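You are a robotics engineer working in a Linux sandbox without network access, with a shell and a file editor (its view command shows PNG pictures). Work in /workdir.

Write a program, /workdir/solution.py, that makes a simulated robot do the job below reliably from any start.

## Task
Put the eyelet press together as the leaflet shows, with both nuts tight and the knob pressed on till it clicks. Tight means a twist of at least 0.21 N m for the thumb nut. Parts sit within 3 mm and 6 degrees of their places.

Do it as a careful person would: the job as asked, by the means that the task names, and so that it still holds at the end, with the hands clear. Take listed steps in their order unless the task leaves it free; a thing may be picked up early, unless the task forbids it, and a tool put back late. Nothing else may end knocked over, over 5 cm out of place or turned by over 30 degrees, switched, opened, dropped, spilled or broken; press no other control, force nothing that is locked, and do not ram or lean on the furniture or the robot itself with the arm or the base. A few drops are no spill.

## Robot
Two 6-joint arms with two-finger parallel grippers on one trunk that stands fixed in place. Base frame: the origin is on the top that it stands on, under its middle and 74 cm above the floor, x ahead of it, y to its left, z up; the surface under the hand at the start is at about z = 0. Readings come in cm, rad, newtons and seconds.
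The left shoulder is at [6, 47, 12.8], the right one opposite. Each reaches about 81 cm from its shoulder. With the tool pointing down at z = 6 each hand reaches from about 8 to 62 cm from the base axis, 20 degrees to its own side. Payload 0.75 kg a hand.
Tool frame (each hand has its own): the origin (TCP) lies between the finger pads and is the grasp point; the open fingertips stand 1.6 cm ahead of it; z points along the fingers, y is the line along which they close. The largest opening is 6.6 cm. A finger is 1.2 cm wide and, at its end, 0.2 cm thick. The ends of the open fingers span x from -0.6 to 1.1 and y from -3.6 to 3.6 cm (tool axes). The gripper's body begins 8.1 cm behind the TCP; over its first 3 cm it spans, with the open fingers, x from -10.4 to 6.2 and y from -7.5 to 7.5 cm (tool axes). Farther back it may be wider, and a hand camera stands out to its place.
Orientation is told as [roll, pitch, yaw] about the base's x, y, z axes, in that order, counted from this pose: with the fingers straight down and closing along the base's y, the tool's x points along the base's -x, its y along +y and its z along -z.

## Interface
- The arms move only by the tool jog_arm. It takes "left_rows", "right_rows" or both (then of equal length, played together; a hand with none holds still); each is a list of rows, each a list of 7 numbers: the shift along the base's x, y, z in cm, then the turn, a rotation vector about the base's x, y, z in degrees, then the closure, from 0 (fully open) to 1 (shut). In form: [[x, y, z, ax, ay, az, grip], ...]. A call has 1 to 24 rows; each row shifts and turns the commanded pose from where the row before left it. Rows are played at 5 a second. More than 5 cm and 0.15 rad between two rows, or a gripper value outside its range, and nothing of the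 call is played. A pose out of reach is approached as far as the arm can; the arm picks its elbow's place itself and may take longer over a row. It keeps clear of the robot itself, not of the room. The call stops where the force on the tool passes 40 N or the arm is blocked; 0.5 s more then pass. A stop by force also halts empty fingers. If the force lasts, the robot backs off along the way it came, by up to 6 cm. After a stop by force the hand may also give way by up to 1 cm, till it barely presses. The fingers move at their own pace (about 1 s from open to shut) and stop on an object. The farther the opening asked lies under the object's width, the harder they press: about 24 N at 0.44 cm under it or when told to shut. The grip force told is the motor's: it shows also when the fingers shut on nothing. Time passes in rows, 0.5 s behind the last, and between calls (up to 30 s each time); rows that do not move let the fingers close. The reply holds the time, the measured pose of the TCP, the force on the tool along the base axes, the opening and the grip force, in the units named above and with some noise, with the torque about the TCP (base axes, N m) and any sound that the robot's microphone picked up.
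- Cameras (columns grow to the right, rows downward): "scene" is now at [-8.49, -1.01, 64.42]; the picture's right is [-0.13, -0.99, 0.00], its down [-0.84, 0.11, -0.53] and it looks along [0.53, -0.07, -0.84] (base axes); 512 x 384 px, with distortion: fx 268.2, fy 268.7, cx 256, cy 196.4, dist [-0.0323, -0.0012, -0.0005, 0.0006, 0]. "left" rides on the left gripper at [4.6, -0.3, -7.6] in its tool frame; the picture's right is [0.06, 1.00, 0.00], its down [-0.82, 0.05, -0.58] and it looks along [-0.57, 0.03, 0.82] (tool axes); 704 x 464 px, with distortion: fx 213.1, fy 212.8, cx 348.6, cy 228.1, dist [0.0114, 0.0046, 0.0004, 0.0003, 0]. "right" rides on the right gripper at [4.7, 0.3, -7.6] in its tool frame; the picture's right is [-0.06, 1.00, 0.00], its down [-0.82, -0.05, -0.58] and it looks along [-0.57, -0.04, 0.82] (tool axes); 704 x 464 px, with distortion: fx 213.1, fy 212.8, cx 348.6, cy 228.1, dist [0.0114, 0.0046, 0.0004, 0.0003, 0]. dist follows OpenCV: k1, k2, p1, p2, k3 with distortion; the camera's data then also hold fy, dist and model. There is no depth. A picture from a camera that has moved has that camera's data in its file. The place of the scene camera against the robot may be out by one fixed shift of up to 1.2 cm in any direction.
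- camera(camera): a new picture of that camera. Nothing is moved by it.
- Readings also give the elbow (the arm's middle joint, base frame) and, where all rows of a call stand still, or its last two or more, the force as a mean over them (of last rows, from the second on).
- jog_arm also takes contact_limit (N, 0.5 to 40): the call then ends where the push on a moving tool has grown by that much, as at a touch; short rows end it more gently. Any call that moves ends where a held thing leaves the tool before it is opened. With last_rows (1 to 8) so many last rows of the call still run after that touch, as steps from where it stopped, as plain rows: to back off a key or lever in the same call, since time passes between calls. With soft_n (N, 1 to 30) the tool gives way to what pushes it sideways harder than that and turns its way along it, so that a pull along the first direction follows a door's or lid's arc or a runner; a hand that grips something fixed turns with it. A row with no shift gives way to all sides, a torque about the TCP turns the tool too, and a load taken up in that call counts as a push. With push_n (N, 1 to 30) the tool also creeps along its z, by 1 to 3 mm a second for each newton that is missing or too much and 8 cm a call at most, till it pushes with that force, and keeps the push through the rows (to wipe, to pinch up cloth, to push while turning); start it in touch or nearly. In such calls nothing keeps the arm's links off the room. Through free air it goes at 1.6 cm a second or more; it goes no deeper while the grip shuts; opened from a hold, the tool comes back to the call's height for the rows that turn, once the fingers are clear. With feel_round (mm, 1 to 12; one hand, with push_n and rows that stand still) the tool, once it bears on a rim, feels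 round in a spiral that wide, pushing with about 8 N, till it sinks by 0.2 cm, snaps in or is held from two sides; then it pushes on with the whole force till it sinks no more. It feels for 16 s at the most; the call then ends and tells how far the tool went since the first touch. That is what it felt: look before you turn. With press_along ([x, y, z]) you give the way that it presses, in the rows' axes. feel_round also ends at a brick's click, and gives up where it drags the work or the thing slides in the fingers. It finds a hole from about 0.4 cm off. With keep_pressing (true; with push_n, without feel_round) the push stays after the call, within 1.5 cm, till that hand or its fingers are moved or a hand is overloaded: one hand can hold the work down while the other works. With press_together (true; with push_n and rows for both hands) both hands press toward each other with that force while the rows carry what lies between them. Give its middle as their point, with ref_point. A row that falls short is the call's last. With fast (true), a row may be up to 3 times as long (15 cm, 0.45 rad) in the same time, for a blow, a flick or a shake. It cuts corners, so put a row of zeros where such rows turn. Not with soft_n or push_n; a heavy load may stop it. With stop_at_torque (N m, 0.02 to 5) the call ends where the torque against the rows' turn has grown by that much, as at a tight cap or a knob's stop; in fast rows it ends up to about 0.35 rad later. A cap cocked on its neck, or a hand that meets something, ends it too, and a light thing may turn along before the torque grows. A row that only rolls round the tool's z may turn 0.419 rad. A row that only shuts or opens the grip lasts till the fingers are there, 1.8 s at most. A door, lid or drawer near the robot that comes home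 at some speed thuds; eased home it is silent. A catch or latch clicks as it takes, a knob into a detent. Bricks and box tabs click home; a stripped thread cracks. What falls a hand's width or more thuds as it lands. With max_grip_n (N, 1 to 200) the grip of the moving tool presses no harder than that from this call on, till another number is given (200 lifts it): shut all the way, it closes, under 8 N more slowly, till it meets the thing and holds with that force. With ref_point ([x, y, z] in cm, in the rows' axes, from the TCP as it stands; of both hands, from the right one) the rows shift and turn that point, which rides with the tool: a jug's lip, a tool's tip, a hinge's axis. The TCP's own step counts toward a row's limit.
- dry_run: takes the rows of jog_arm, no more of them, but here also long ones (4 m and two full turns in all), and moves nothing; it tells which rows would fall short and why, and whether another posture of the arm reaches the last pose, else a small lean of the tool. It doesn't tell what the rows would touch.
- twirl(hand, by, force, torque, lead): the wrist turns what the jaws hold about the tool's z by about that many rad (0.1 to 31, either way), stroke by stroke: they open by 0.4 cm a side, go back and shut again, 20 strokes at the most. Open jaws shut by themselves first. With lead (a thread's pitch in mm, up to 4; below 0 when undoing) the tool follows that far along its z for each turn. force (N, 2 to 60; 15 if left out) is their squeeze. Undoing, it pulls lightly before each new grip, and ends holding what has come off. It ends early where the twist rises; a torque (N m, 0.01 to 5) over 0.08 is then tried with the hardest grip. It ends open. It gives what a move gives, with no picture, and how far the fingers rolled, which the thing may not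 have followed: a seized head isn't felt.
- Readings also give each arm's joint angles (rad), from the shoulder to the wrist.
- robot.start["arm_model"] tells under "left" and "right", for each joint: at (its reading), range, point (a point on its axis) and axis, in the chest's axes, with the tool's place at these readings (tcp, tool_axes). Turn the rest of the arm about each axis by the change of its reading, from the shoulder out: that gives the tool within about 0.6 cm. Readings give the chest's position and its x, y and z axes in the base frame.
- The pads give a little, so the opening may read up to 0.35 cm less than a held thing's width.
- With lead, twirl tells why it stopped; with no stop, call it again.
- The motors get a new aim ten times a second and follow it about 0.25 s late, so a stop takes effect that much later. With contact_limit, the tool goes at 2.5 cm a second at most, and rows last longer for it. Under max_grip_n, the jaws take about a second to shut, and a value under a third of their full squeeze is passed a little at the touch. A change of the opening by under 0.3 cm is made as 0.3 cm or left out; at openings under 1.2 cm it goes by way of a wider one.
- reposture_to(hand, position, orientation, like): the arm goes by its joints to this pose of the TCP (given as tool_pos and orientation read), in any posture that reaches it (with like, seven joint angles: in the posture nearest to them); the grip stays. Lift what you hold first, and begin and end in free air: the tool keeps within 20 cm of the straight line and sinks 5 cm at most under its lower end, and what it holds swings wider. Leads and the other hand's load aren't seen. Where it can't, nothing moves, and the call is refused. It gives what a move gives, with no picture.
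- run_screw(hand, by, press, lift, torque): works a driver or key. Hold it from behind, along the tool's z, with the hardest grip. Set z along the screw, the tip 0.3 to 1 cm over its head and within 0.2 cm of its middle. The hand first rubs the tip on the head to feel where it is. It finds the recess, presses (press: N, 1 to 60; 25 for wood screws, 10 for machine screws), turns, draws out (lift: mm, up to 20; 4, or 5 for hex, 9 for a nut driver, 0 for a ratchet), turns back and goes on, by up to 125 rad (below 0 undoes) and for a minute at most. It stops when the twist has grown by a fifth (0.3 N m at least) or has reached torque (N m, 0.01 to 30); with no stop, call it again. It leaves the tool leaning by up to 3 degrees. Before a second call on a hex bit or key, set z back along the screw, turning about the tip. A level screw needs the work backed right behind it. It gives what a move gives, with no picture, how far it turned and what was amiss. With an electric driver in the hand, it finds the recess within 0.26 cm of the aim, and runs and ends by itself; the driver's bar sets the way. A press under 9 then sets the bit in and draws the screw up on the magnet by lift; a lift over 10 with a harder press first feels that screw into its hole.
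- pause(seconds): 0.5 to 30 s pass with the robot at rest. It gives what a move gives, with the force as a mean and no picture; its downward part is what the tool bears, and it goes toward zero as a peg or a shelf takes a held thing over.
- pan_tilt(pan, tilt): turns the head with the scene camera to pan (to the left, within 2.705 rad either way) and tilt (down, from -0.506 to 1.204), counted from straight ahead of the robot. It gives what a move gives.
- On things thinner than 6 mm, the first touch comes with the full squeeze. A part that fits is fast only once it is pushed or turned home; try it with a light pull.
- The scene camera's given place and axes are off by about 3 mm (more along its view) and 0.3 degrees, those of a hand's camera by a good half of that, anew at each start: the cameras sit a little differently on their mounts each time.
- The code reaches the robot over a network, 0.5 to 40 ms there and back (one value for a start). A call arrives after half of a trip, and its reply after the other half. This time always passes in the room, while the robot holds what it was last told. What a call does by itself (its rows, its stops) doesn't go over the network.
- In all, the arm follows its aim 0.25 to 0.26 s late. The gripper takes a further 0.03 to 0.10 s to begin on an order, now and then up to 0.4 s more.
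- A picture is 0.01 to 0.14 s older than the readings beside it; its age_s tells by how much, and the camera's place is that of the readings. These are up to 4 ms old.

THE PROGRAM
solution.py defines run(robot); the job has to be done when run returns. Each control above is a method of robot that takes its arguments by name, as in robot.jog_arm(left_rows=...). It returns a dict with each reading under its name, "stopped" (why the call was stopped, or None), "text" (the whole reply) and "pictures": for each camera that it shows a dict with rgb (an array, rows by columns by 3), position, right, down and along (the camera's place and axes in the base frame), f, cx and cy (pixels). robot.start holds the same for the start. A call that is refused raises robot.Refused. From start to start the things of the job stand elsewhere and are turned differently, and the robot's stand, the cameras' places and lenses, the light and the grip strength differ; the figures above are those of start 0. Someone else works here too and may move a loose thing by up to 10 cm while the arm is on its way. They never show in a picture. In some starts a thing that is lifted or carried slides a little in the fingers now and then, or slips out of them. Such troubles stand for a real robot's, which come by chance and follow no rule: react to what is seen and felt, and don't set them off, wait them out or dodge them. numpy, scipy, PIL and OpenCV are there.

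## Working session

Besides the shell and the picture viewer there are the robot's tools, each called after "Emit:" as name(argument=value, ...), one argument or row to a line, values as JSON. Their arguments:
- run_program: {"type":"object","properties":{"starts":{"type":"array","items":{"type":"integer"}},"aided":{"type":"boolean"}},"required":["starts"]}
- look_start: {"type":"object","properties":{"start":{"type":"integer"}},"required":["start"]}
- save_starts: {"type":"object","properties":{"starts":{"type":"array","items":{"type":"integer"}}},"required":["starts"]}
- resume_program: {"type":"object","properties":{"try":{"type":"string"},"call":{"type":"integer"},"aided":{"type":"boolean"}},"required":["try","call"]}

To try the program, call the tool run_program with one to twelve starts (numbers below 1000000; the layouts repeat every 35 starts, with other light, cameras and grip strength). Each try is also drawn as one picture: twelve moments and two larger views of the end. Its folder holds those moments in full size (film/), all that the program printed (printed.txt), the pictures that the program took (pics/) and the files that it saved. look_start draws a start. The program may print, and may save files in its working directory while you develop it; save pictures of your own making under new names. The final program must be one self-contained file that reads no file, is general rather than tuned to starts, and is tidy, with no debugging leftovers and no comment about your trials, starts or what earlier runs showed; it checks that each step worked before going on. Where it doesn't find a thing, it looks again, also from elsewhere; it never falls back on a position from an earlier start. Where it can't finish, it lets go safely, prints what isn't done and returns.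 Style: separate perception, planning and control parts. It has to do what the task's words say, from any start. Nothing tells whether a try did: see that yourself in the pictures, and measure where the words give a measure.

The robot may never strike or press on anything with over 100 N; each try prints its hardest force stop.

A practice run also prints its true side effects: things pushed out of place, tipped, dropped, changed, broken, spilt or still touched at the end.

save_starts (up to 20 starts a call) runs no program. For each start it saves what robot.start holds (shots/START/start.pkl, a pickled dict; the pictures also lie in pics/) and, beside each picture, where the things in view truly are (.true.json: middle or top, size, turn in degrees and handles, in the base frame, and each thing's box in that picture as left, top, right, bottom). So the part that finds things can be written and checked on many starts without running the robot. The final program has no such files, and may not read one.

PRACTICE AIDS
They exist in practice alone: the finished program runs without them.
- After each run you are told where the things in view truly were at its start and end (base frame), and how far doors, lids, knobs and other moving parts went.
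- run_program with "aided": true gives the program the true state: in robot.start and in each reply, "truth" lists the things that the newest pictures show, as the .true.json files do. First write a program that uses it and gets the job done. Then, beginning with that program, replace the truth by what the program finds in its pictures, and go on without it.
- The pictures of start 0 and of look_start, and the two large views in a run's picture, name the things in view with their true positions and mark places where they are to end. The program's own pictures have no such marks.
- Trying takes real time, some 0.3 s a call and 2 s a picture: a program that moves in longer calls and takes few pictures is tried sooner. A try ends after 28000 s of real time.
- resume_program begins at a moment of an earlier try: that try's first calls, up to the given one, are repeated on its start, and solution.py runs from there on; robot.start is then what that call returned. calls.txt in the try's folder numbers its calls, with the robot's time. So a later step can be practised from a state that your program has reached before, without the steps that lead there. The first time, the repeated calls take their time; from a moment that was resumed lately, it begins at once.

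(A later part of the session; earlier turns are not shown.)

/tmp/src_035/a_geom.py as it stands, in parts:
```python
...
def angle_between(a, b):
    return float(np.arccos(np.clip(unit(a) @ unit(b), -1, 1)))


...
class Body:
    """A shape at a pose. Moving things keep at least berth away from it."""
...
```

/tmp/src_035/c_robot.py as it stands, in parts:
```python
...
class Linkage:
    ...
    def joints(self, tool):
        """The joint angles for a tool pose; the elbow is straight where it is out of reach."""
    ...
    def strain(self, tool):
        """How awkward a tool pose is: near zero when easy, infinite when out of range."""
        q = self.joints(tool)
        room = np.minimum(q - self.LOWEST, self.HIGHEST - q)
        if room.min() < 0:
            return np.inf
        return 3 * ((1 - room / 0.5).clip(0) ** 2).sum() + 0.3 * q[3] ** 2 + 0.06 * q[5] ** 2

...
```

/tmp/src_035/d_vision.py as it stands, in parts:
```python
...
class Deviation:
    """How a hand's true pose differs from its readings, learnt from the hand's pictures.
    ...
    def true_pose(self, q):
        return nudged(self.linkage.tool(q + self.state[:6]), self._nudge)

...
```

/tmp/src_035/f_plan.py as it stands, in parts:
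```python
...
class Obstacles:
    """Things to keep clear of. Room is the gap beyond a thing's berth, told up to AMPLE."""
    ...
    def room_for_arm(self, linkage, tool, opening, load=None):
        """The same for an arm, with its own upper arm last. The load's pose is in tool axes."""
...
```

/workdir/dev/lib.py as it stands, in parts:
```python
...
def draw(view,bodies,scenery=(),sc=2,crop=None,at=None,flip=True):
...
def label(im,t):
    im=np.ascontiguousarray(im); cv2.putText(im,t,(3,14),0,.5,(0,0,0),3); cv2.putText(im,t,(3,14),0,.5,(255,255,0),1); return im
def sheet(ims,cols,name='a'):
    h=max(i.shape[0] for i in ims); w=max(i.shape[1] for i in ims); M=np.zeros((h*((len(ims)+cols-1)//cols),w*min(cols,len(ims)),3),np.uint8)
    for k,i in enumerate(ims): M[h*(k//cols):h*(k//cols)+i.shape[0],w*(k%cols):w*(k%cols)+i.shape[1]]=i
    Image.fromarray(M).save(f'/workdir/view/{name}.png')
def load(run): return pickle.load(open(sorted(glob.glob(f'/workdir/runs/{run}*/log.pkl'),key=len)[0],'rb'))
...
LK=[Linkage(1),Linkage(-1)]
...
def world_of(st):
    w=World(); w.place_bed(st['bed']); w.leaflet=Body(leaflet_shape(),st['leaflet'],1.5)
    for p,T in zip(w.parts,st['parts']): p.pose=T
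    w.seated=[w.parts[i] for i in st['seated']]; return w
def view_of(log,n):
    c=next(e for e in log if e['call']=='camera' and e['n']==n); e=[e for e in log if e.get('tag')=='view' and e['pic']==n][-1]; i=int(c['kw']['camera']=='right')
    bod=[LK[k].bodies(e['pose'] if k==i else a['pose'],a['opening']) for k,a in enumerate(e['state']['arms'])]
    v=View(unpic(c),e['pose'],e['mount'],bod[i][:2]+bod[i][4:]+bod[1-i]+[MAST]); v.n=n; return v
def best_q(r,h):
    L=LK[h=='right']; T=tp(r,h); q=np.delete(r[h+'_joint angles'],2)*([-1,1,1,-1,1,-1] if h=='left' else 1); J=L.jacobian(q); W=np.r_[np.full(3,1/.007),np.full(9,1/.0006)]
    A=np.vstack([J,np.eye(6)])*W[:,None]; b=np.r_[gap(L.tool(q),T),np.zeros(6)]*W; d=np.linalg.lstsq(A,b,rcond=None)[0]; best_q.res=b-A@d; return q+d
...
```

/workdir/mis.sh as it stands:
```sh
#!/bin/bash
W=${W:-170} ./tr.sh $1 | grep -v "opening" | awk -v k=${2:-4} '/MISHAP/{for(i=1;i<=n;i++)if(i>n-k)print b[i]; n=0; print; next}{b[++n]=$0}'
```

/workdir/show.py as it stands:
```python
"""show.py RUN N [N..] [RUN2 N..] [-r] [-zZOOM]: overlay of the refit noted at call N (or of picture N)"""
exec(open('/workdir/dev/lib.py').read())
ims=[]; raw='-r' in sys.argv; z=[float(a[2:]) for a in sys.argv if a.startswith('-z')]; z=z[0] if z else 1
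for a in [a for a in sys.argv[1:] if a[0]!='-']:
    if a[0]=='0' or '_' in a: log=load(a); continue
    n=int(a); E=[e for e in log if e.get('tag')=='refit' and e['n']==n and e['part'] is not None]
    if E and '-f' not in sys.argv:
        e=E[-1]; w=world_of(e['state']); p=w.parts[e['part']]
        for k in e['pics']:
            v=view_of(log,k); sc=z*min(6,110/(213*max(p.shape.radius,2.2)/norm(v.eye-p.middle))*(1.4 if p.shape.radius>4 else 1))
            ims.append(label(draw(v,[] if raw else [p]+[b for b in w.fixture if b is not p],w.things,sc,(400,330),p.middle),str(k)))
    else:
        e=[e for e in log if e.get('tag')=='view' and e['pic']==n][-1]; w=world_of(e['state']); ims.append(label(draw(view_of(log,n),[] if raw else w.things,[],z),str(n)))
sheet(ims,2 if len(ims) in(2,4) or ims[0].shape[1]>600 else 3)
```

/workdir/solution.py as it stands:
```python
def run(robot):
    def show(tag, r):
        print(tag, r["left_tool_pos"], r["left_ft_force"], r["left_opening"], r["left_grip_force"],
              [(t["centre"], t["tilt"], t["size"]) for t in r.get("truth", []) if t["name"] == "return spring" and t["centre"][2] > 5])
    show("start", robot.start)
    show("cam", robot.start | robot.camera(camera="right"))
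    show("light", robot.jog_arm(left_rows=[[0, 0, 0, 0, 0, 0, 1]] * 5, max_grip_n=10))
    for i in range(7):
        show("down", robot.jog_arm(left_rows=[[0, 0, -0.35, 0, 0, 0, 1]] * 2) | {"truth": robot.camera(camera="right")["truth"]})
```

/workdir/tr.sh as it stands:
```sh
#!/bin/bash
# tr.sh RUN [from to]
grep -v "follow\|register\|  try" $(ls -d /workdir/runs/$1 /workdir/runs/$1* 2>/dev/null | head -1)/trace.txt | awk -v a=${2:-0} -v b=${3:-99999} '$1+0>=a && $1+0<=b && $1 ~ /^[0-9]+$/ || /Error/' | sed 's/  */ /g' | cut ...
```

```bash
cd /workdir && cp /tmp/sol_035.py solution.py; grep -B2 "refit return spring" runs/035_start104/trace.txt | grep -v "register\|follow\|^--\|opening\|slide\|aim" | sed 's/  */ /g' | awk '$1+0==154||$1+0==157||$1+0==180||$1+0==200||($1+0>=201&&$1+0<=216)||($1+0>=262&&$1+0<=270)' | cut -c1-150; python3 show.py 035_start104 153 154 156 157 -r -z3
```

```text
154 try [ -0.6 0.7 -0.2 mm -0.1 -0.1 -0.0] 0.48
154 try [ -0.2 -0.6 0.1 mm -5.2 -3.5 0.1] 0.56
154 refit return spring [ -0.2 -0.6 0.1 mm -5.2 -3.5 0.0] 0.98 at [ -1.1 58.0 170.7 mm -5.3 -3.6 0.0] [153, 154]
157 try [ 0.5 -0.3 -0.4 mm 0.2 0.0 -0.0] 0.56
157 try [ -0.1 0.7 -1.9 mm 2.7 1.6 -0.0] 0.58
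157 refit return spring [ 0.5 -0.3 -0.4 mm 0.2 0.0 0.0] 0.99 at [ -0.6 60.8 158.6 mm 0.1 -0.3 0.0] [156, 157]
180 try [ -0.8 1.3 2.8 mm -0.1 -0.2 0.0] 0.56
180 try [ -0.7 1.4 3.1 mm -0.2 -0.6 0.0] 0.57
180 refit return spring [ -0.8 1.3 2.8 mm -0.1 -0.2 0.0] 0.98 at [ -0.1 61.9 90.0 mm -0.4 -0.5 0.0] [179, 180]
200 try [ -0.4 0.9 -0.2 mm 0.2 -0.0 0.5] 0.51
200 try [ 2.6 -2.5 -1.1 mm -4.4 -3.8 -1.1] 0.59
200 refit return spring [ 2.6 -2.5 -1.1 mm -4.4 -3.8 0.0] 1.04 at [123.3 136.8 -1.0 mm -4.5 -3.7 -0.0] [200]
202 try [ 0.5 -0.7 0.4 mm 0.3 0.2 0.5] 0.66
202 try [ -0.8 0.5 1.4 mm 0.3 0.3 -0.1] 0.61
202 refit return spring [ 0.5 -0.7 0.4 mm 0.3 0.2 0.0] 1.15 at [123.8 136.0 -0.6 mm -4.2 -3.5 0.0] [202]
211 try [ -0.0 0.0 -1.7 mm -0.3 -0.0 -0.0] 0.56
211 try [ 0.1 -0.1 -1.5 mm -2.0 -0.6 0.0] 0.57
211 refit return spring [ -0.0 0.0 -1.7 mm -0.3 -0.0 -0.0] 0.97 at [ -3.7 61.6 166.4 mm 0.0 -0.3 -0.0] [210, 211]
265 try [ -0.5 0.1 -0.1 mm 0.2 0.2 -0.0] 0.50
265 try [ -1.7 1.0 -0.0 mm 1.6 2.3 -0.0] 0.49
265 refit return spring [ -0.5 0.1 -0.1 mm 0.2 0.2 -0.0] 0.88 at [ -3.3 59.7 168.5 mm -0.1 0.1 0.0] [264, 265]
```

View /workdir/view/a.png

```text
read_image /workdir/view/a.png failed: ret.returncode=1, ret.stderr=b'convert: the picture is 4224x4176 pixels; each side may be at most 4096\n'
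```

```bash
cd /workdir && cat > dev/t40.py <<'E'
exec(open('/workdir/dev/lib.py').read())
log=load(sys.argv[1]); ims=[]
for n in map(int,sys.argv[2:]):
    e=[e for e in log if e.get('tag')=='refit' and e['n']==n][-1]; w=world_of(e['state']); p=w.parts[e['part']]
    for k in e['pics']:
        v=view_of(log,k); sc=float(np.clip(0.36*norm(v.eye-p.middle),2,7))
        ims.append(label(draw(v,[p],w.things,sc,(300,400)),str(k)))
sheet(ims,4)
E
python3 dev/t40.py 035_start104 154 157 197 200 202
```

```text
(no output)
```

View /workdir/view/a.png

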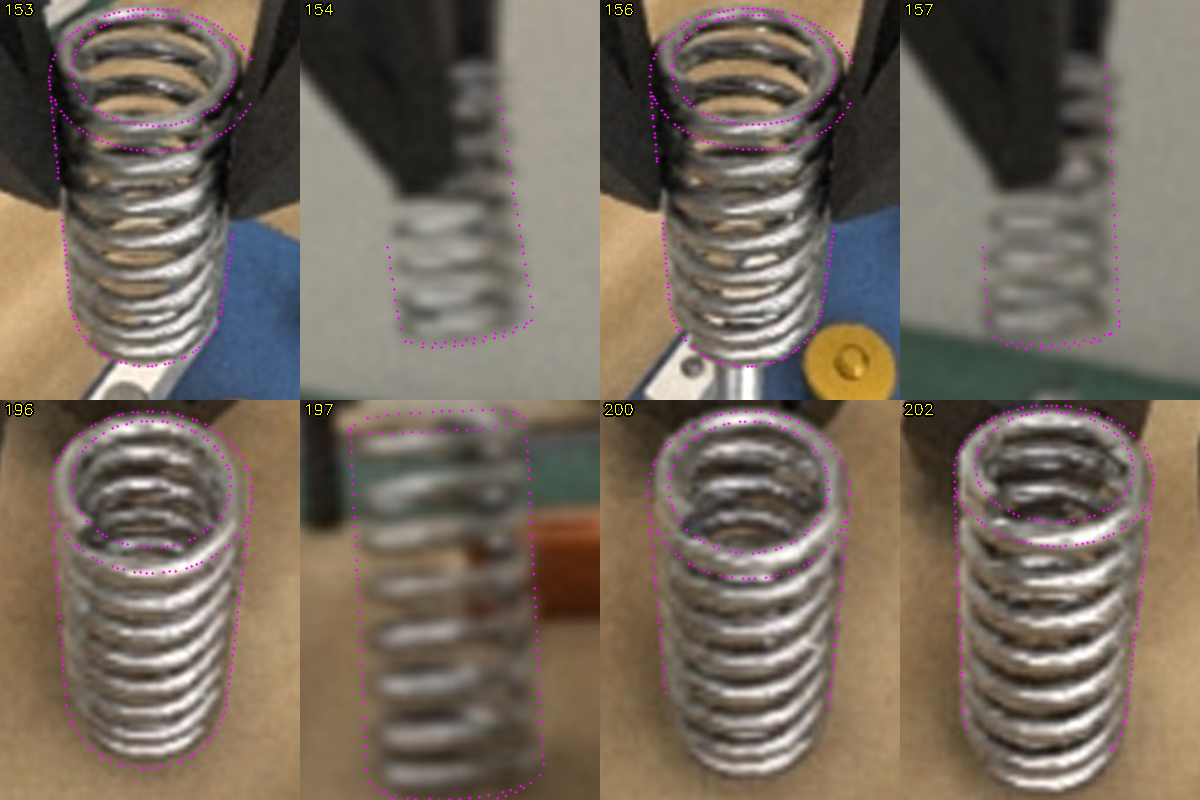

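```bash
cd /workdir && W=150 ./mis.sh 035_start94 6 | cut -c1-170; grep " plan " runs/035_start101/trace.txt | awk '$1>335 && $1<640' | sed 's/  */ /g' | cut -c1-120; cat > dev/t41.py <<'E'
exec(open('/workdir/dev/lib.py').read())
log=load('035_start94'); 
import re
n=int([l for l in open('/workdir/runs/035_start94/trace.txt') if 'MISHAP' in l][0].split()[0])
es=[e for e in log if 'state' in e and e['n']<=n][-1]; st=es['state']; w=world_of(st)
part=[p for p in w.parts if p.kind is PLUNGER][0]
js=[e for e in log if e['call']=='jog_arm' and e['n']<=n]
dv=Deviation(LK[0]); dv.state=st['arms'][0]['state']
T0=dv.true_pose(best_q(js[-2]['r'],'left')); T1=dv.true_pose(best_q(js[-1]['r'],'left')); print([ (e['n'],list(e['kw'])[0],len(list(e['kw'].values())[0])) for e in js[-5:]])
Tg=dv.true_pose(best_q([e for e in js if 'left_rows' in e['kw']][-2]['r'],'left'))
ld=Body(part.shape,inv(Tg)@part.pose); print(gap(Tg,T1), (T1@ld.pose))
bodies=[b for b in [TABLE,MAST,*GUARDS,w.surroundings,*w.things] if b is not part]
ob=Obstacles(bodies); print(ob.room_for_arm(LK[0],T1,2.0,ld), LK[0].strain(T1), LK[0].joints(T1))
E
python3 dev/t41.py
```

```text
583 STEP 9 plunger real 1775
583 plan L 0.0 | [33.2 40.9 5.4] lean 0 az 89 q5 1 | [29.2 2.4 15.8] lean 0 az -148 q5 -63 Seat 1.9s
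586 refit plunger [ 12.5 -4.5 0.9 mm -4.9 -15.7 -0.0] 1.10 at [ 56.8 382.6 -7.9 mm -5.0 -15.7 0.0] [586]
588 refit plunger [-12.8 5.3 -0.7 mm 5.1 15.7 0.1] 0.99 at [ 44.1 388.0 -8.6 mm 0.2 -0.1 0.0] [588]
590 aim 8,16,-6 4,-4,-16 | 0.1 0.2 -0.0 F 0.5 0.3 1.3
592 slide 14,-0,84 12,-0,-5 | 0.1 0.2 0.2 F 0.7 -0.5 1.8
595 !! MISHAP no clear way for the left arm
341 plan R 0.5 | [ 5.9 -4.5 2.7] lean 15 az 96 q5 -9 | [ 31.2 -20. 3.6] lean 0 az 90 q5 47 Station 56.0s
387 plan R 0.0 | [ 5.9 -4.3 2.3] lean 15 az 95 q5 -8 | [ 31.2 -20. 3.2] lean 0 az 90 q5 47 Station 53.6s
432 plan R 0.0 | [ 5.7 -4.7 2.2] lean 18 az 130 q5 -117 | [ 31.1 -19.8 3.2] lean 10 az 45 q5 3 Station 59.2s
476 plan L 0.0 | [ 5.9 -4.8 2.2] lean 10 az 97 q5 -7 | [31. 23.9 3.2] lean 5 az -45 q5 3 Station 53.0s
521 plan R 0.0 | [ 5.7 -4.7 2.2] lean 18 az 131 q5 -117 | [ 31.1 -19.8 3.2] lean 10 az 45 q5 3 Station 72.4s
565 plan R 0.5 | [ 5.9 -4.5 2.6] lean 15 az 95 q5 -8 | [ 31.2 -20. 3.6] lean 0 az 90 q5 47 Station 57.1s
610 plan L 0.0 | [ 5.9 -4.7 2.2] lean 10 az 96 q5 -6 | [31. 23.9 3.2] lean 5 az -45 q5 3 Station 52.4s
635 plan L 0.0 | [30.7 23.4 3.1] lean 30 az 44 q5 -125 | [19.7 8.6 15.1] lean 60 az -150 q5 -59 Seat 2.4s
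[(591, 'left_rows', 2), (592, 'left_rows', 2), (593, 'left_rows', 1), (594, 'left_rows', 4), (595, 'right_rows', 13)]
[ 0.11 -0.07  1.93 -0.   -0.   -0.01] [[ 1.    0.01 -0.01 33.11]
 [-0.01  1.   -0.   40.97]
 [ 0.01  0.    1.    1.97]
 [ 0.    0.    0.    1.  ]]
[1.82 3.   3.   3.   3.   3.   0.92 3.   3.   3.   3.   3.   3.   3.   3.   3.   3.   3.   3.   3.   3.  ] 0.002888036871990923 [-0.2  -0.28  2.45 -0.05  0.69  0.07]
```

```bash
cd /workdir && python3 - <<'E'
import glob,re,collections
for f in sorted(glob.glob('runs/03[235]*/trace.txt')):
    tr=[]
    for l in open(f):
        if '  try ' in l: tr.append(l)
        elif 'refit' in l:
            if len(tr)==2:
                a,b=[float(x.split()[-1]) for x in tr]
                if b-a>0.065: print(f[5:17].split('/')[0],a,b,re.sub(' +',' ',l.split(' at ')[0]),l[l.rindex('['):].strip())
            tr=[]
E
```

```text
032_start0 0.5 0.58 149 refit return spring [ 6.4 -2.3 -2.7 mm -0.7 -3.3 0.0] 1.01 [149]
032_start0 0.55 0.63 154 refit return spring [ -4.7 -1.1 -0.0 mm -0.9 7.7 -0.1] 1.11 [154]
032_start0 0.43 0.52 164 refit return spring [ -1.4 5.0 1.6 mm 1.4 1.8 -0.2] 0.91 [163, 164]
032_start0 0.68 0.78 439 refit thumb nut [ 0.5 2.7 -0.6 mm 12.5 -1.6 -0.0] 0.95 [439]
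032_start0 0.47 0.69 441 refit thumb nut [ -0.6 -2.5 0.5 mm -11.2 1.7 0.0] 0.84 [441]
032_start0 0.64 0.75 552 refit plunger [ 2.6 10.9 -0.1 mm 13.3 -3.0 0.0] 1.10 [552]
032_start0 0.61 0.71 554 refit plunger [ 3.7 5.3 1.1 mm 6.4 -3.2 -0.4] 1.04 [554]
032_start0 0.49 0.69 566 refit plunger [ 10.6 -0.6 2.7 mm -0.8 -12.2 0.0] 1.02 [565, 566]
032_start0 0.55 0.66 603 refit plunger [ 1.9 0.6 -0.3 mm 0.8 -2.7 0.0] 0.98 [602, 603]
032_start0 0.68 0.76 673 refit pivot pin [ 0.1 0.6 -1.7 mm -0.0 3.8 0.6] 1.02 [672, 673]
033_start37 0.5 0.57 114 refit return spring [ 0.7 -0.6 0.2 mm -2.6 -2.8 -0.0] 0.88 [113, 114]
033_start37 0.54 0.66 174 refit return spring [ 2.2 -1.5 -1.9 mm -2.0 -3.7 -0.0] 1.17 [174]
033_start37 0.61 0.68 214 refit return spring [ 0.0 -0.6 0.7 mm 0.6 -0.3 0.0] 1.08 [213, 214]
033_start37 0.52 0.61 613 refit plunger [ 12.3 -5.1 -0.5 mm -5.8 -13.5 -0.0] 0.90 [613]
033_start37 0.61 0.69 615 refit plunger [ -5.0 3.9 0.3 mm 4.5 4.5 0.6] 1.02 [615]
033_start37 0.72 0.8 626 refit plunger [ -2.7 0.6 1.6 mm 0.8 3.6 -0.1] 1.18 [625, 626]
033_start37 0.77 0.86 668 refit pivot pin [ -1.4 -0.6 -4.4 mm 0.3 4.8 -0.6] 1.16 [668]
033_start37 0.65 0.84 699 refit lever knob [ -0.5 -1.0 -3.6 mm -0.6 -2.6 1.7] 1.10 [699]
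033_start37 0.7 0.78 748 refit lever knob [ 0.3 1.8 -0.6 mm 2.6 -0.8 0.0] 1.02 [748]
033_start37 0.62 0.69 788 refit lever knob [ 0.1 0.7 -0.1 mm -0.0 -0.1 0.0] 0.81 [788]
033_start39 0.45 0.58 144 refit return spring [ 0.6 3.5 -2.2 mm 2.5 -0.6 0.0] 1.01 [144]
033_start39 0.62 0.76 468 refit thumb nut [ -1.6 4.3 0.3 mm 17.0 1.8 -0.0] 0.92 [468]
033_start39 0.43 0.63 470 refit thumb nut [ 1.6 -3.7 -0.2 mm -14.7 -1.5 0.0] 0.76 [470]
033_start39 0.56 0.63 896 refit cam lever [ -0.4 1.8 1.1 mm -1.0 -1.0 5.9] 0.84 [894, 895]
033_start39 0.55 0.62 1008 refit lever knob [ 1.8 -0.9 -0.8 mm -1.5 -2.6 0.0] 0.82 [1008]
033_start39 0.54 0.65 1018 refit cam lever [ 0.1 -1.5 -1.2 mm 0.5 0.4 -4.7] 0.86 [1016, 1017]
033_start44 0.59 0.68 90 refit return spring [ -0.6 -5.2 -1.4 mm -5.1 -0.2 -0.0] 1.20 [90]
033_start44 0.51 0.79 266 refit press head [ -0.0 2.1 -0.0 mm 3.5 0.1 -0.2] 1.04 [265, 266]
033_start44 0.76 0.83 591 refit pivot pin [ -3.3 -2.3 -0.4 mm 0.3 0.0 -0.6] 1.03 [591]
033_start44 0.7 0.81 593 refit pivot pin [ 1.9 -0.1 -4.0 mm 0.1 4.7 -0.1] 1.10 [593]
033_start48 0.45 0.57 93 refit return spring [ 1.5 -2.1 -3.5 mm -1.2 -2.3 -0.0] 1.00 [93]
033_start48 0.51 0.61 147 refit return spring [ 0.8 -1.2 -1.6 mm -0.1 -0.5 0.0] 1.06 [147]
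033_start48 0.7 0.78 338 refit thumb nut [ 1.3 1.6 -0.4 mm 11.5 -6.4 -0.0] 0.96 [338]
033_start48 0.51 0.73 340 refit thumb nut [ -1.4 -1.6 -0.7 mm -10.5 5.5 -0.1] 0.88 [340]
033_start48 0.59 0.75 593 refit plunger [ 10.8 4.7 0.0 mm 6.4 -12.1 -0.4] 1.11 [593]
033_start48 0.58 0.69 607 refit plunger [ 8.1 5.5 2.9 mm 7.3 -11.2 0.0] 1.02 [606, 607]
033_start48 0.7 0.78 715 refit pivot pin [ -3.1 -0.9 -3.6 mm 0.2 4.1 -0.4] 1.06 [715]
033_start59 0.56 0.64 104 refit return spring [ -2.2 -2.4 -1.8 mm -1.8 1.9 -0.0] 1.12 [104]
033_start59 0.41 0.59 190 refit return spring [ 1.1 -0.6 1.6 mm -0.3 1.0 -0.7] 1.03 [190]
033_start59 0.5 0.58 234 refit return spring [ 0.2 -1.6 2.1 mm -1.6 6.1 -0.2] 1.01 [234]
033_start59 0.45 0.53 236 refit return spring [ -0.9 0.0 -5.2 mm 3.2 -12.5 -0.6] 0.92 [236]
033_start59 0.45 0.58 238 refit return spring [ -0.2 -0.2 2.9 mm -2.9 11.4 0.1] 1.02 [238]
033_start59 0.4 0.66 278 refit return spring [ 1.7 -0.7 1.8 mm -0.9 3.4 -0.7] 1.15 [278]
033_start59 0.45 0.58 280 refit return spring [ -0.8 -0.5 -2.7 mm 1.1 -4.5 0.5] 1.02 [280]
033_start59 0.46 0.58 320 refit return spring [ -0.7 -1.2 -4.4 mm 2.5 -10.5 0.8] 1.02 [320]
033_start59 0.41 0.59 322 refit return spring [ 0.1 0.3 1.2 mm -1.8 7.5 -0.5] 1.03 [322]
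033_start59 0.46 0.62 364 refit return spring [ -0.2 -0.5 1.0 mm -0.6 3.4 4.3] 1.09 [364]
033_start59 0.47 0.57 407 refit return spring [ -0.5 -1.4 -2.7 mm 1.3 -5.0 0.1] 1.00 [407]
033_start59 0.45 0.59 409 refit return spring [ -0.5 0.2 0.1 mm -1.4 5.6 -0.5] 1.03 [409]
033_start59 0.49 0.61 453 refit return spring [ -0.9 -0.3 -2.2 mm 0.5 -2.4 2.9] 1.07 [453]
033_start65 0.37 0.71 265 refit press head [ 0.1 -0.3 -10.1 mm -0.5 0.0 -0.3] 0.94 [264, 265]
033_start65 0.8 0.87 286 refit thumb nut [ -1.7 0.2 -1.9 mm 2.2 13.0 0.7] 1.06 [286]
033_start65 0.65 0.75 597 refit pivot pin [ 2.6 0.0 -1.4 mm 0.0 -1.8 -0.1] 1.02 [597]
033_start65 0.76 0.85 599 refit pivot pin [ 1.4 -0.0 -4.8 mm 0.1 6.2 0.1] 1.14 [599]
033_start65 0.77 0.84 601 refit pivot pin [ 0.9 0.3 -0.4 mm -0.1 -0.0 0.3] 1.05 [601]
033_start68 0.55 0.64 144 refit return spring [ 3.0 1.3 -2.6 mm 2.2 -2.6 0.0] 1.12 [144]
033_start68 0.7 0.78 621 refit pivot pin [ 2.2 -0.1 -4.6 mm -0.0 7.3 0.2] 1.05 [621]
035_start101 0.44 0.54 141 refit return spring [ 11.1 6.9 -0.8 mm 8.2 -13.2 0.0] 0.94 [141]
035_start101 0.42 0.67 143 refit return spring [-13.0 -2.0 -2.2 mm -3.4 16.2 1.6] 1.18 [143]
035_start101 0.72 0.79 951 refit pivot pin [ -1.4 -0.4 -5.7 mm -0.1 5.7 0.3] 1.06 [951]
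035_start101 0.58 0.67 984 refit lever knob [ 1.0 0.9 -0.6 mm -0.8 -3.0 -0.0] 0.88 [984]
035_start102 0.44 0.58 165 refit return spring [ 3.0 -0.3 -4.4 mm -0.6 -4.2 0.1] 1.02 [164, 165]
035_start102 0.59 0.69 610 refit plunger [ 8.9 8.5 0.7 mm 10.7 -10.8 0.0] 1.02 [610]
035_start102 0.63 0.74 622 refit plunger [ 5.1 0.5 1.7 mm 1.0 -6.6 0.0] 1.08 [621, 622]
035_start104 0.48 0.56 154 refit return spring [ -0.2 -0.6 0.1 mm -5.2 -3.5 0.0] 0.98 [153, 154]
035_start104 0.51 0.59 200 refit return spring [ 2.6 -2.5 -1.1 mm -4.4 -3.8 0.0] 1.04 [200]
035_start104 0.57 0.64 253 refit return spring [ 1.0 -0.2 -0.7 mm -2.9 -1.9 0.0] 1.12 [253]
035_start104 0.44 0.56 354 refit return spring [ 5.4 -7.9 -1.5 mm -9.6 -6.4 -0.0] 0.98 [353, 354]
035_start104 0.47 0.55 489 refit return spring [ 1.3 -0.7 -1.7 mm -2.1 0.5 0.0] 0.97 [489]
035_start104 0.45 0.52 499 refit return spring [ -0.0 0.5 1.8 mm 0.4 -0.4 0.0] 0.80 [498, 499]
035_start104 0.51 0.84 556 refit ram bar [ 0.1 -0.0 -3.0 mm 3.1 -0.4 0.1] 0.93 [555, 556]
035_start104 0.63 0.77 969 refit pivot pin [ -3.6 -0.7 -5.9 mm -0.0 5.9 0.1] 1.04 [969]
035_start71 0.56 0.66 91 refit return spring [ 1.3 -0.5 -0.7 mm 4.0 -0.9 0.0] 1.16 [91]
035_start71 0.57 0.64 93 refit return spring [ -0.0 0.4 -1.4 mm -4.3 1.1 0.0] 1.13 [93]
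035_start71 0.74 0.85 613 refit pivot pin [ -0.9 0.1 -4.6 mm 0.1 6.5 -0.3] 1.15 [613]
035_start71 0.0 0.09 646 refit lever knob [ 17.0 10.4 0.3 mm -0.3 6.8 0.0] 0.12 [646]
035_start73 0.59 0.67 102 refit return spring [ 0.5 2.4 -1.4 mm 2.2 -0.2 -0.0] 1.17 [102]
035_start73 0.56 0.64 146 refit return spring [ -1.1 -4.4 -1.6 mm -5.3 1.3 -0.0] 1.12 [146]
035_start73 0.47 0.56 187 refit return spring [ -0.1 2.1 2.4 mm 8.6 1.5 0.0] 0.98 [186, 187]
035_start73 0.54 0.66 611 refit plunger [ -6.2 -2.1 0.4 mm -2.2 7.1 -0.0] 0.97 [611]
035_start73 0.6 0.71 625 refit plunger [ 2.6 0.1 1.1 mm 0.2 -3.4 0.0] 1.05 [624, 625]
035_start73 0.77 0.85 673 refit pivot pin [ -0.8 0.3 -4.1 mm 0.5 6.1 -0.9] 1.15 [673]
035_start73 0.6 0.68 733 refit lever knob [ 0.8 -0.0 -1.3 mm 1.9 1.8 -0.0] 0.90 [733]
035_start75 0.59 0.7 91 refit return spring [ 3.3 -0.0 -1.5 mm 0.1 -4.3 -0.0] 1.23 [91]
035_start75 0.44 0.54 103 refit return spring [ -1.2 2.2 3.7 mm -1.3 0.3 -0.0] 0.95 [102, 103]
035_start75 0.39 0.54 137 refit return spring [ -5.2 0.3 -1.7 mm 0.1 2.8 2.0] 0.95 [137]
035_start75 0.36 0.45 177 refit return spring [ -0.8 -1.6 0.0 mm -0.1 -2.0 0.1] 0.80 [177]
035_start75 0.37 0.51 179 refit return spring [ -4.9 0.2 -3.7 mm 0.1 5.1 -0.0] 0.89 [179]
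035_start75 0.39 0.48 181 refit return spring [ 2.0 -0.2 -3.1 mm -0.0 0.1 -0.2] 0.84 [181]
035_start75 0.64 0.78 432 refit thumb nut [ 1.0 4.2 0.2 mm 15.3 -4.1 -0.0] 0.95 [432]
035_start75 0.43 0.62 434 refit thumb nut [ -0.4 -2.8 -0.1 mm -13.2 3.9 0.1] 0.75 [434]
035_start75 0.19 0.69 589 refit cam lever [ -0.6 -1.5 -14.9 mm 0.2 -0.3 1.4] 0.92 [588, 589]
035_start75 0.62 0.77 608 refit pivot pin [ 2.9 2.5 -7.2 mm -0.9 8.8 2.6] 1.04 [608]
035_start75 0.66 0.74 621 refit pivot pin [ -1.0 -0.6 2.8 mm 0.0 -3.7 -0.7] 1.00 [620, 621]
035_start75 0.64 0.72 657 refit lever knob [ -1.9 1.4 -0.1 mm 2.2 4.0 0.0] 0.94 [657]
035_start77 0.57 0.65 95 refit return spring [ 0.9 -2.7 -1.0 mm -2.1 -3.3 -0.0] 1.14 [95]
035_start77 0.67 0.78 412 refit thumb nut [ 1.0 3.4 0.1 mm 14.2 -4.0 -0.0] 0.96 [412]
035_start77 0.47 0.7 414 refit thumb nut [ -1.1 -3.1 -0.4 mm -13.6 3.7 -0.0] 0.85 [414]
035_start77 0.69 0.79 613 refit pivot pin [ -1.5 -1.4 -4.0 mm 0.4 3.8 -0.8] 1.07 [613]
035_start80 0.52 0.61 173 refit return spring [ 1.3 -0.1 -1.9 mm -0.0 -1.7 0.0] 1.07 [173]
035_start80 0.76 0.84 702 refit pivot pin [ -1.5 -0.7 -4.4 mm 0.3 5.9 -0.7] 1.13 [702]
035_start80 0.68 0.82 761 refit lever knob [ -1.2 1.0 -3.1 mm -2.3 -2.3 0.7] 1.08 [761]
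035_start82 0.48 0.56 150 refit return spring [ 0.9 0.0 -2.5 mm -1.6 2.3 -0.0] 0.98 [150]
035_start82 0.56 0.66 160 refit return spring [ 0.1 -0.2 3.5 mm -3.2 -2.3 -0.0] 1.16 [159, 160]
035_start82 0.71 0.83 618 refit pivot pin [ -0.1 1.4 -7.0 mm 0.1 7.0 0.0] 1.12 [618]
035_start94 0.46 0.54 151 refit return spring [ -0.2 -0.4 -1.3 mm -0.4 1.6 0.4] 0.94 [151]
035_start94 0.64 0.75 586 refit plunger [ 12.5 -4.5 0.9 mm -4.9 -15.7 -0.0] 1.10 [586]
035_start94 0.51 0.67 588 refit plunger [-12.8 5.3 -0.7 mm 5.1 15.7 0.1] 0.99 [588]
035_start94 0.7 0.81 675 refit pivot pin [ -3.1 -1.1 -6.5 mm -0.0 8.4 -0.2] 1.09 [675]
035_start94 0.66 0.78 719 refit lever knob [ -1.9 1.0 -0.6 mm 2.6 2.9 0.0] 1.02 [719]
035_start96 0.61 0.68 507 refit plunger [ -0.3 0.1 0.1 mm 0.0 0.2 -0.0] 0.90 [507]
035_start96 0.56 0.72 543 refit plunger [ -5.7 -0.2 -0.0 mm -0.1 8.8 -0.1] 1.06 [542, 543]
035_start96 0.69 0.77 644 refit pivot pin [ -1.8 -0.5 -2.1 mm -0.1 4.6 -0.5] 1.04 [643, 644]
035_start96 0.6 0.75 657 refit lever knob [ 0.5 -1.0 -3.4 mm -0.2 -3.0 2.0] 0.99 [657]
```

```bash
cd /workdir && cat > dev/t42.py <<'E'
exec(open('/workdir/dev/lib.py').read())
for d in sorted(glob.glob('/workdir/runs/03[15]_*')):
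    try: log=pickle.load(open(d+'/log.pkl','rb'))
    except Exception: continue
    tr=[t['tilt'] for e in log if 'r' in e for t in (e['r'].get('truth') or []) if t['name']=='pivot pin']
    inv_=[e for e in log if e.get('tag')=='inventory']
    f=lambda T: '%.0f'%(angle_between(T[:3,2],EZ)/DEG) if T is not None else '-'
    rf=[e for e in log if e.get('tag')=='refit' and e['part']==11][:4]
    hold=[]
    for e in rf:
        a=[a for a in e['state']['arms'] if a['held']==11]
        hold.append(f(e['state']['parts'][11]) if not a else '(%.1f)'%((gap(e['before'],e['state']['parts'][11])[3:]@a[0]['pose'][:3,1])/DEG))
    print(d[-12:], [k for k,_ in itertools.groupby(tr)][:3], [f(e['state']['parts'][11]) for e in inv_][-1:], hold)
E
python3 dev/t42.py
```

```text
s/031_start1 [117, 116, 114] [] []
/031_start12 [117, 116, 115] [] ['116', '(-0.1)', '(-0.1)', '92']
/031_start14 [117, 116, 115] [] ['117', '(-0.3)', '(-0.1)', '(-0.0)']
/031_start17 [117, 116, 115] [] ['116', '(-0.1)', '(-0.1)', '92']
s/031_start2 [117, 116, 115] [] ['116', '(-0.2)', '(-3.1)', '90']
/031_start26 [117, 116, 115] [] ['117', '(3.7)', '(-0.2)', '90']
/031_start30 [117, 116, 115] [] []
/031_start34 [117, 115, 114] [] ['114', '(-0.0)', '90']
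s/031_start4 [117, 116, 115] [] []
s/031_start5 [117, 116, 115] [] ['116', '(-0.4)', '(-0.1)', '92']
s/031_start7 [117, 116, 115] [] ['115', '(-0.1)', '(0.0)', '90']
s/031_start9 [117, 116, 115] [] ['116', '(-0.1)', '(0.1)', '(0.2)']
035_start101 [] ['117'] ['111', '111', '(-0.3)', '90']
035_start102 [] ['113'] ['112', '112', '(0.4)', '(-1.6)']
035_start104 [] ['117'] ['111', '111', '(0.0)', '90']
/035_start71 [] ['90'] ['110', '110', '(0.1)', '90']
/035_start73 [] ['117'] ['111', '111', '(0.2)', '90']
/035_start75 [] ['117'] ['117', '108', '(-0.3)', '(3.7)']
/035_start77 [] ['117'] ['113', '113', '(0.2)', '90']
/035_start78 [] ['117'] ['117', '117', '(-0.3)', '90']
/035_start80 [] ['117'] ['111', '111', '(0.4)', '90']
/035_start82 [] ['118'] ['111', '111', '(1.9)', '(-1.8)']
/035_start94 [] ['117'] ['109', '109', '(0.0)', '(0.1)']
/035_start96 [] ['117'] ['117', '117', '(0.4)', '(4.6)']
```

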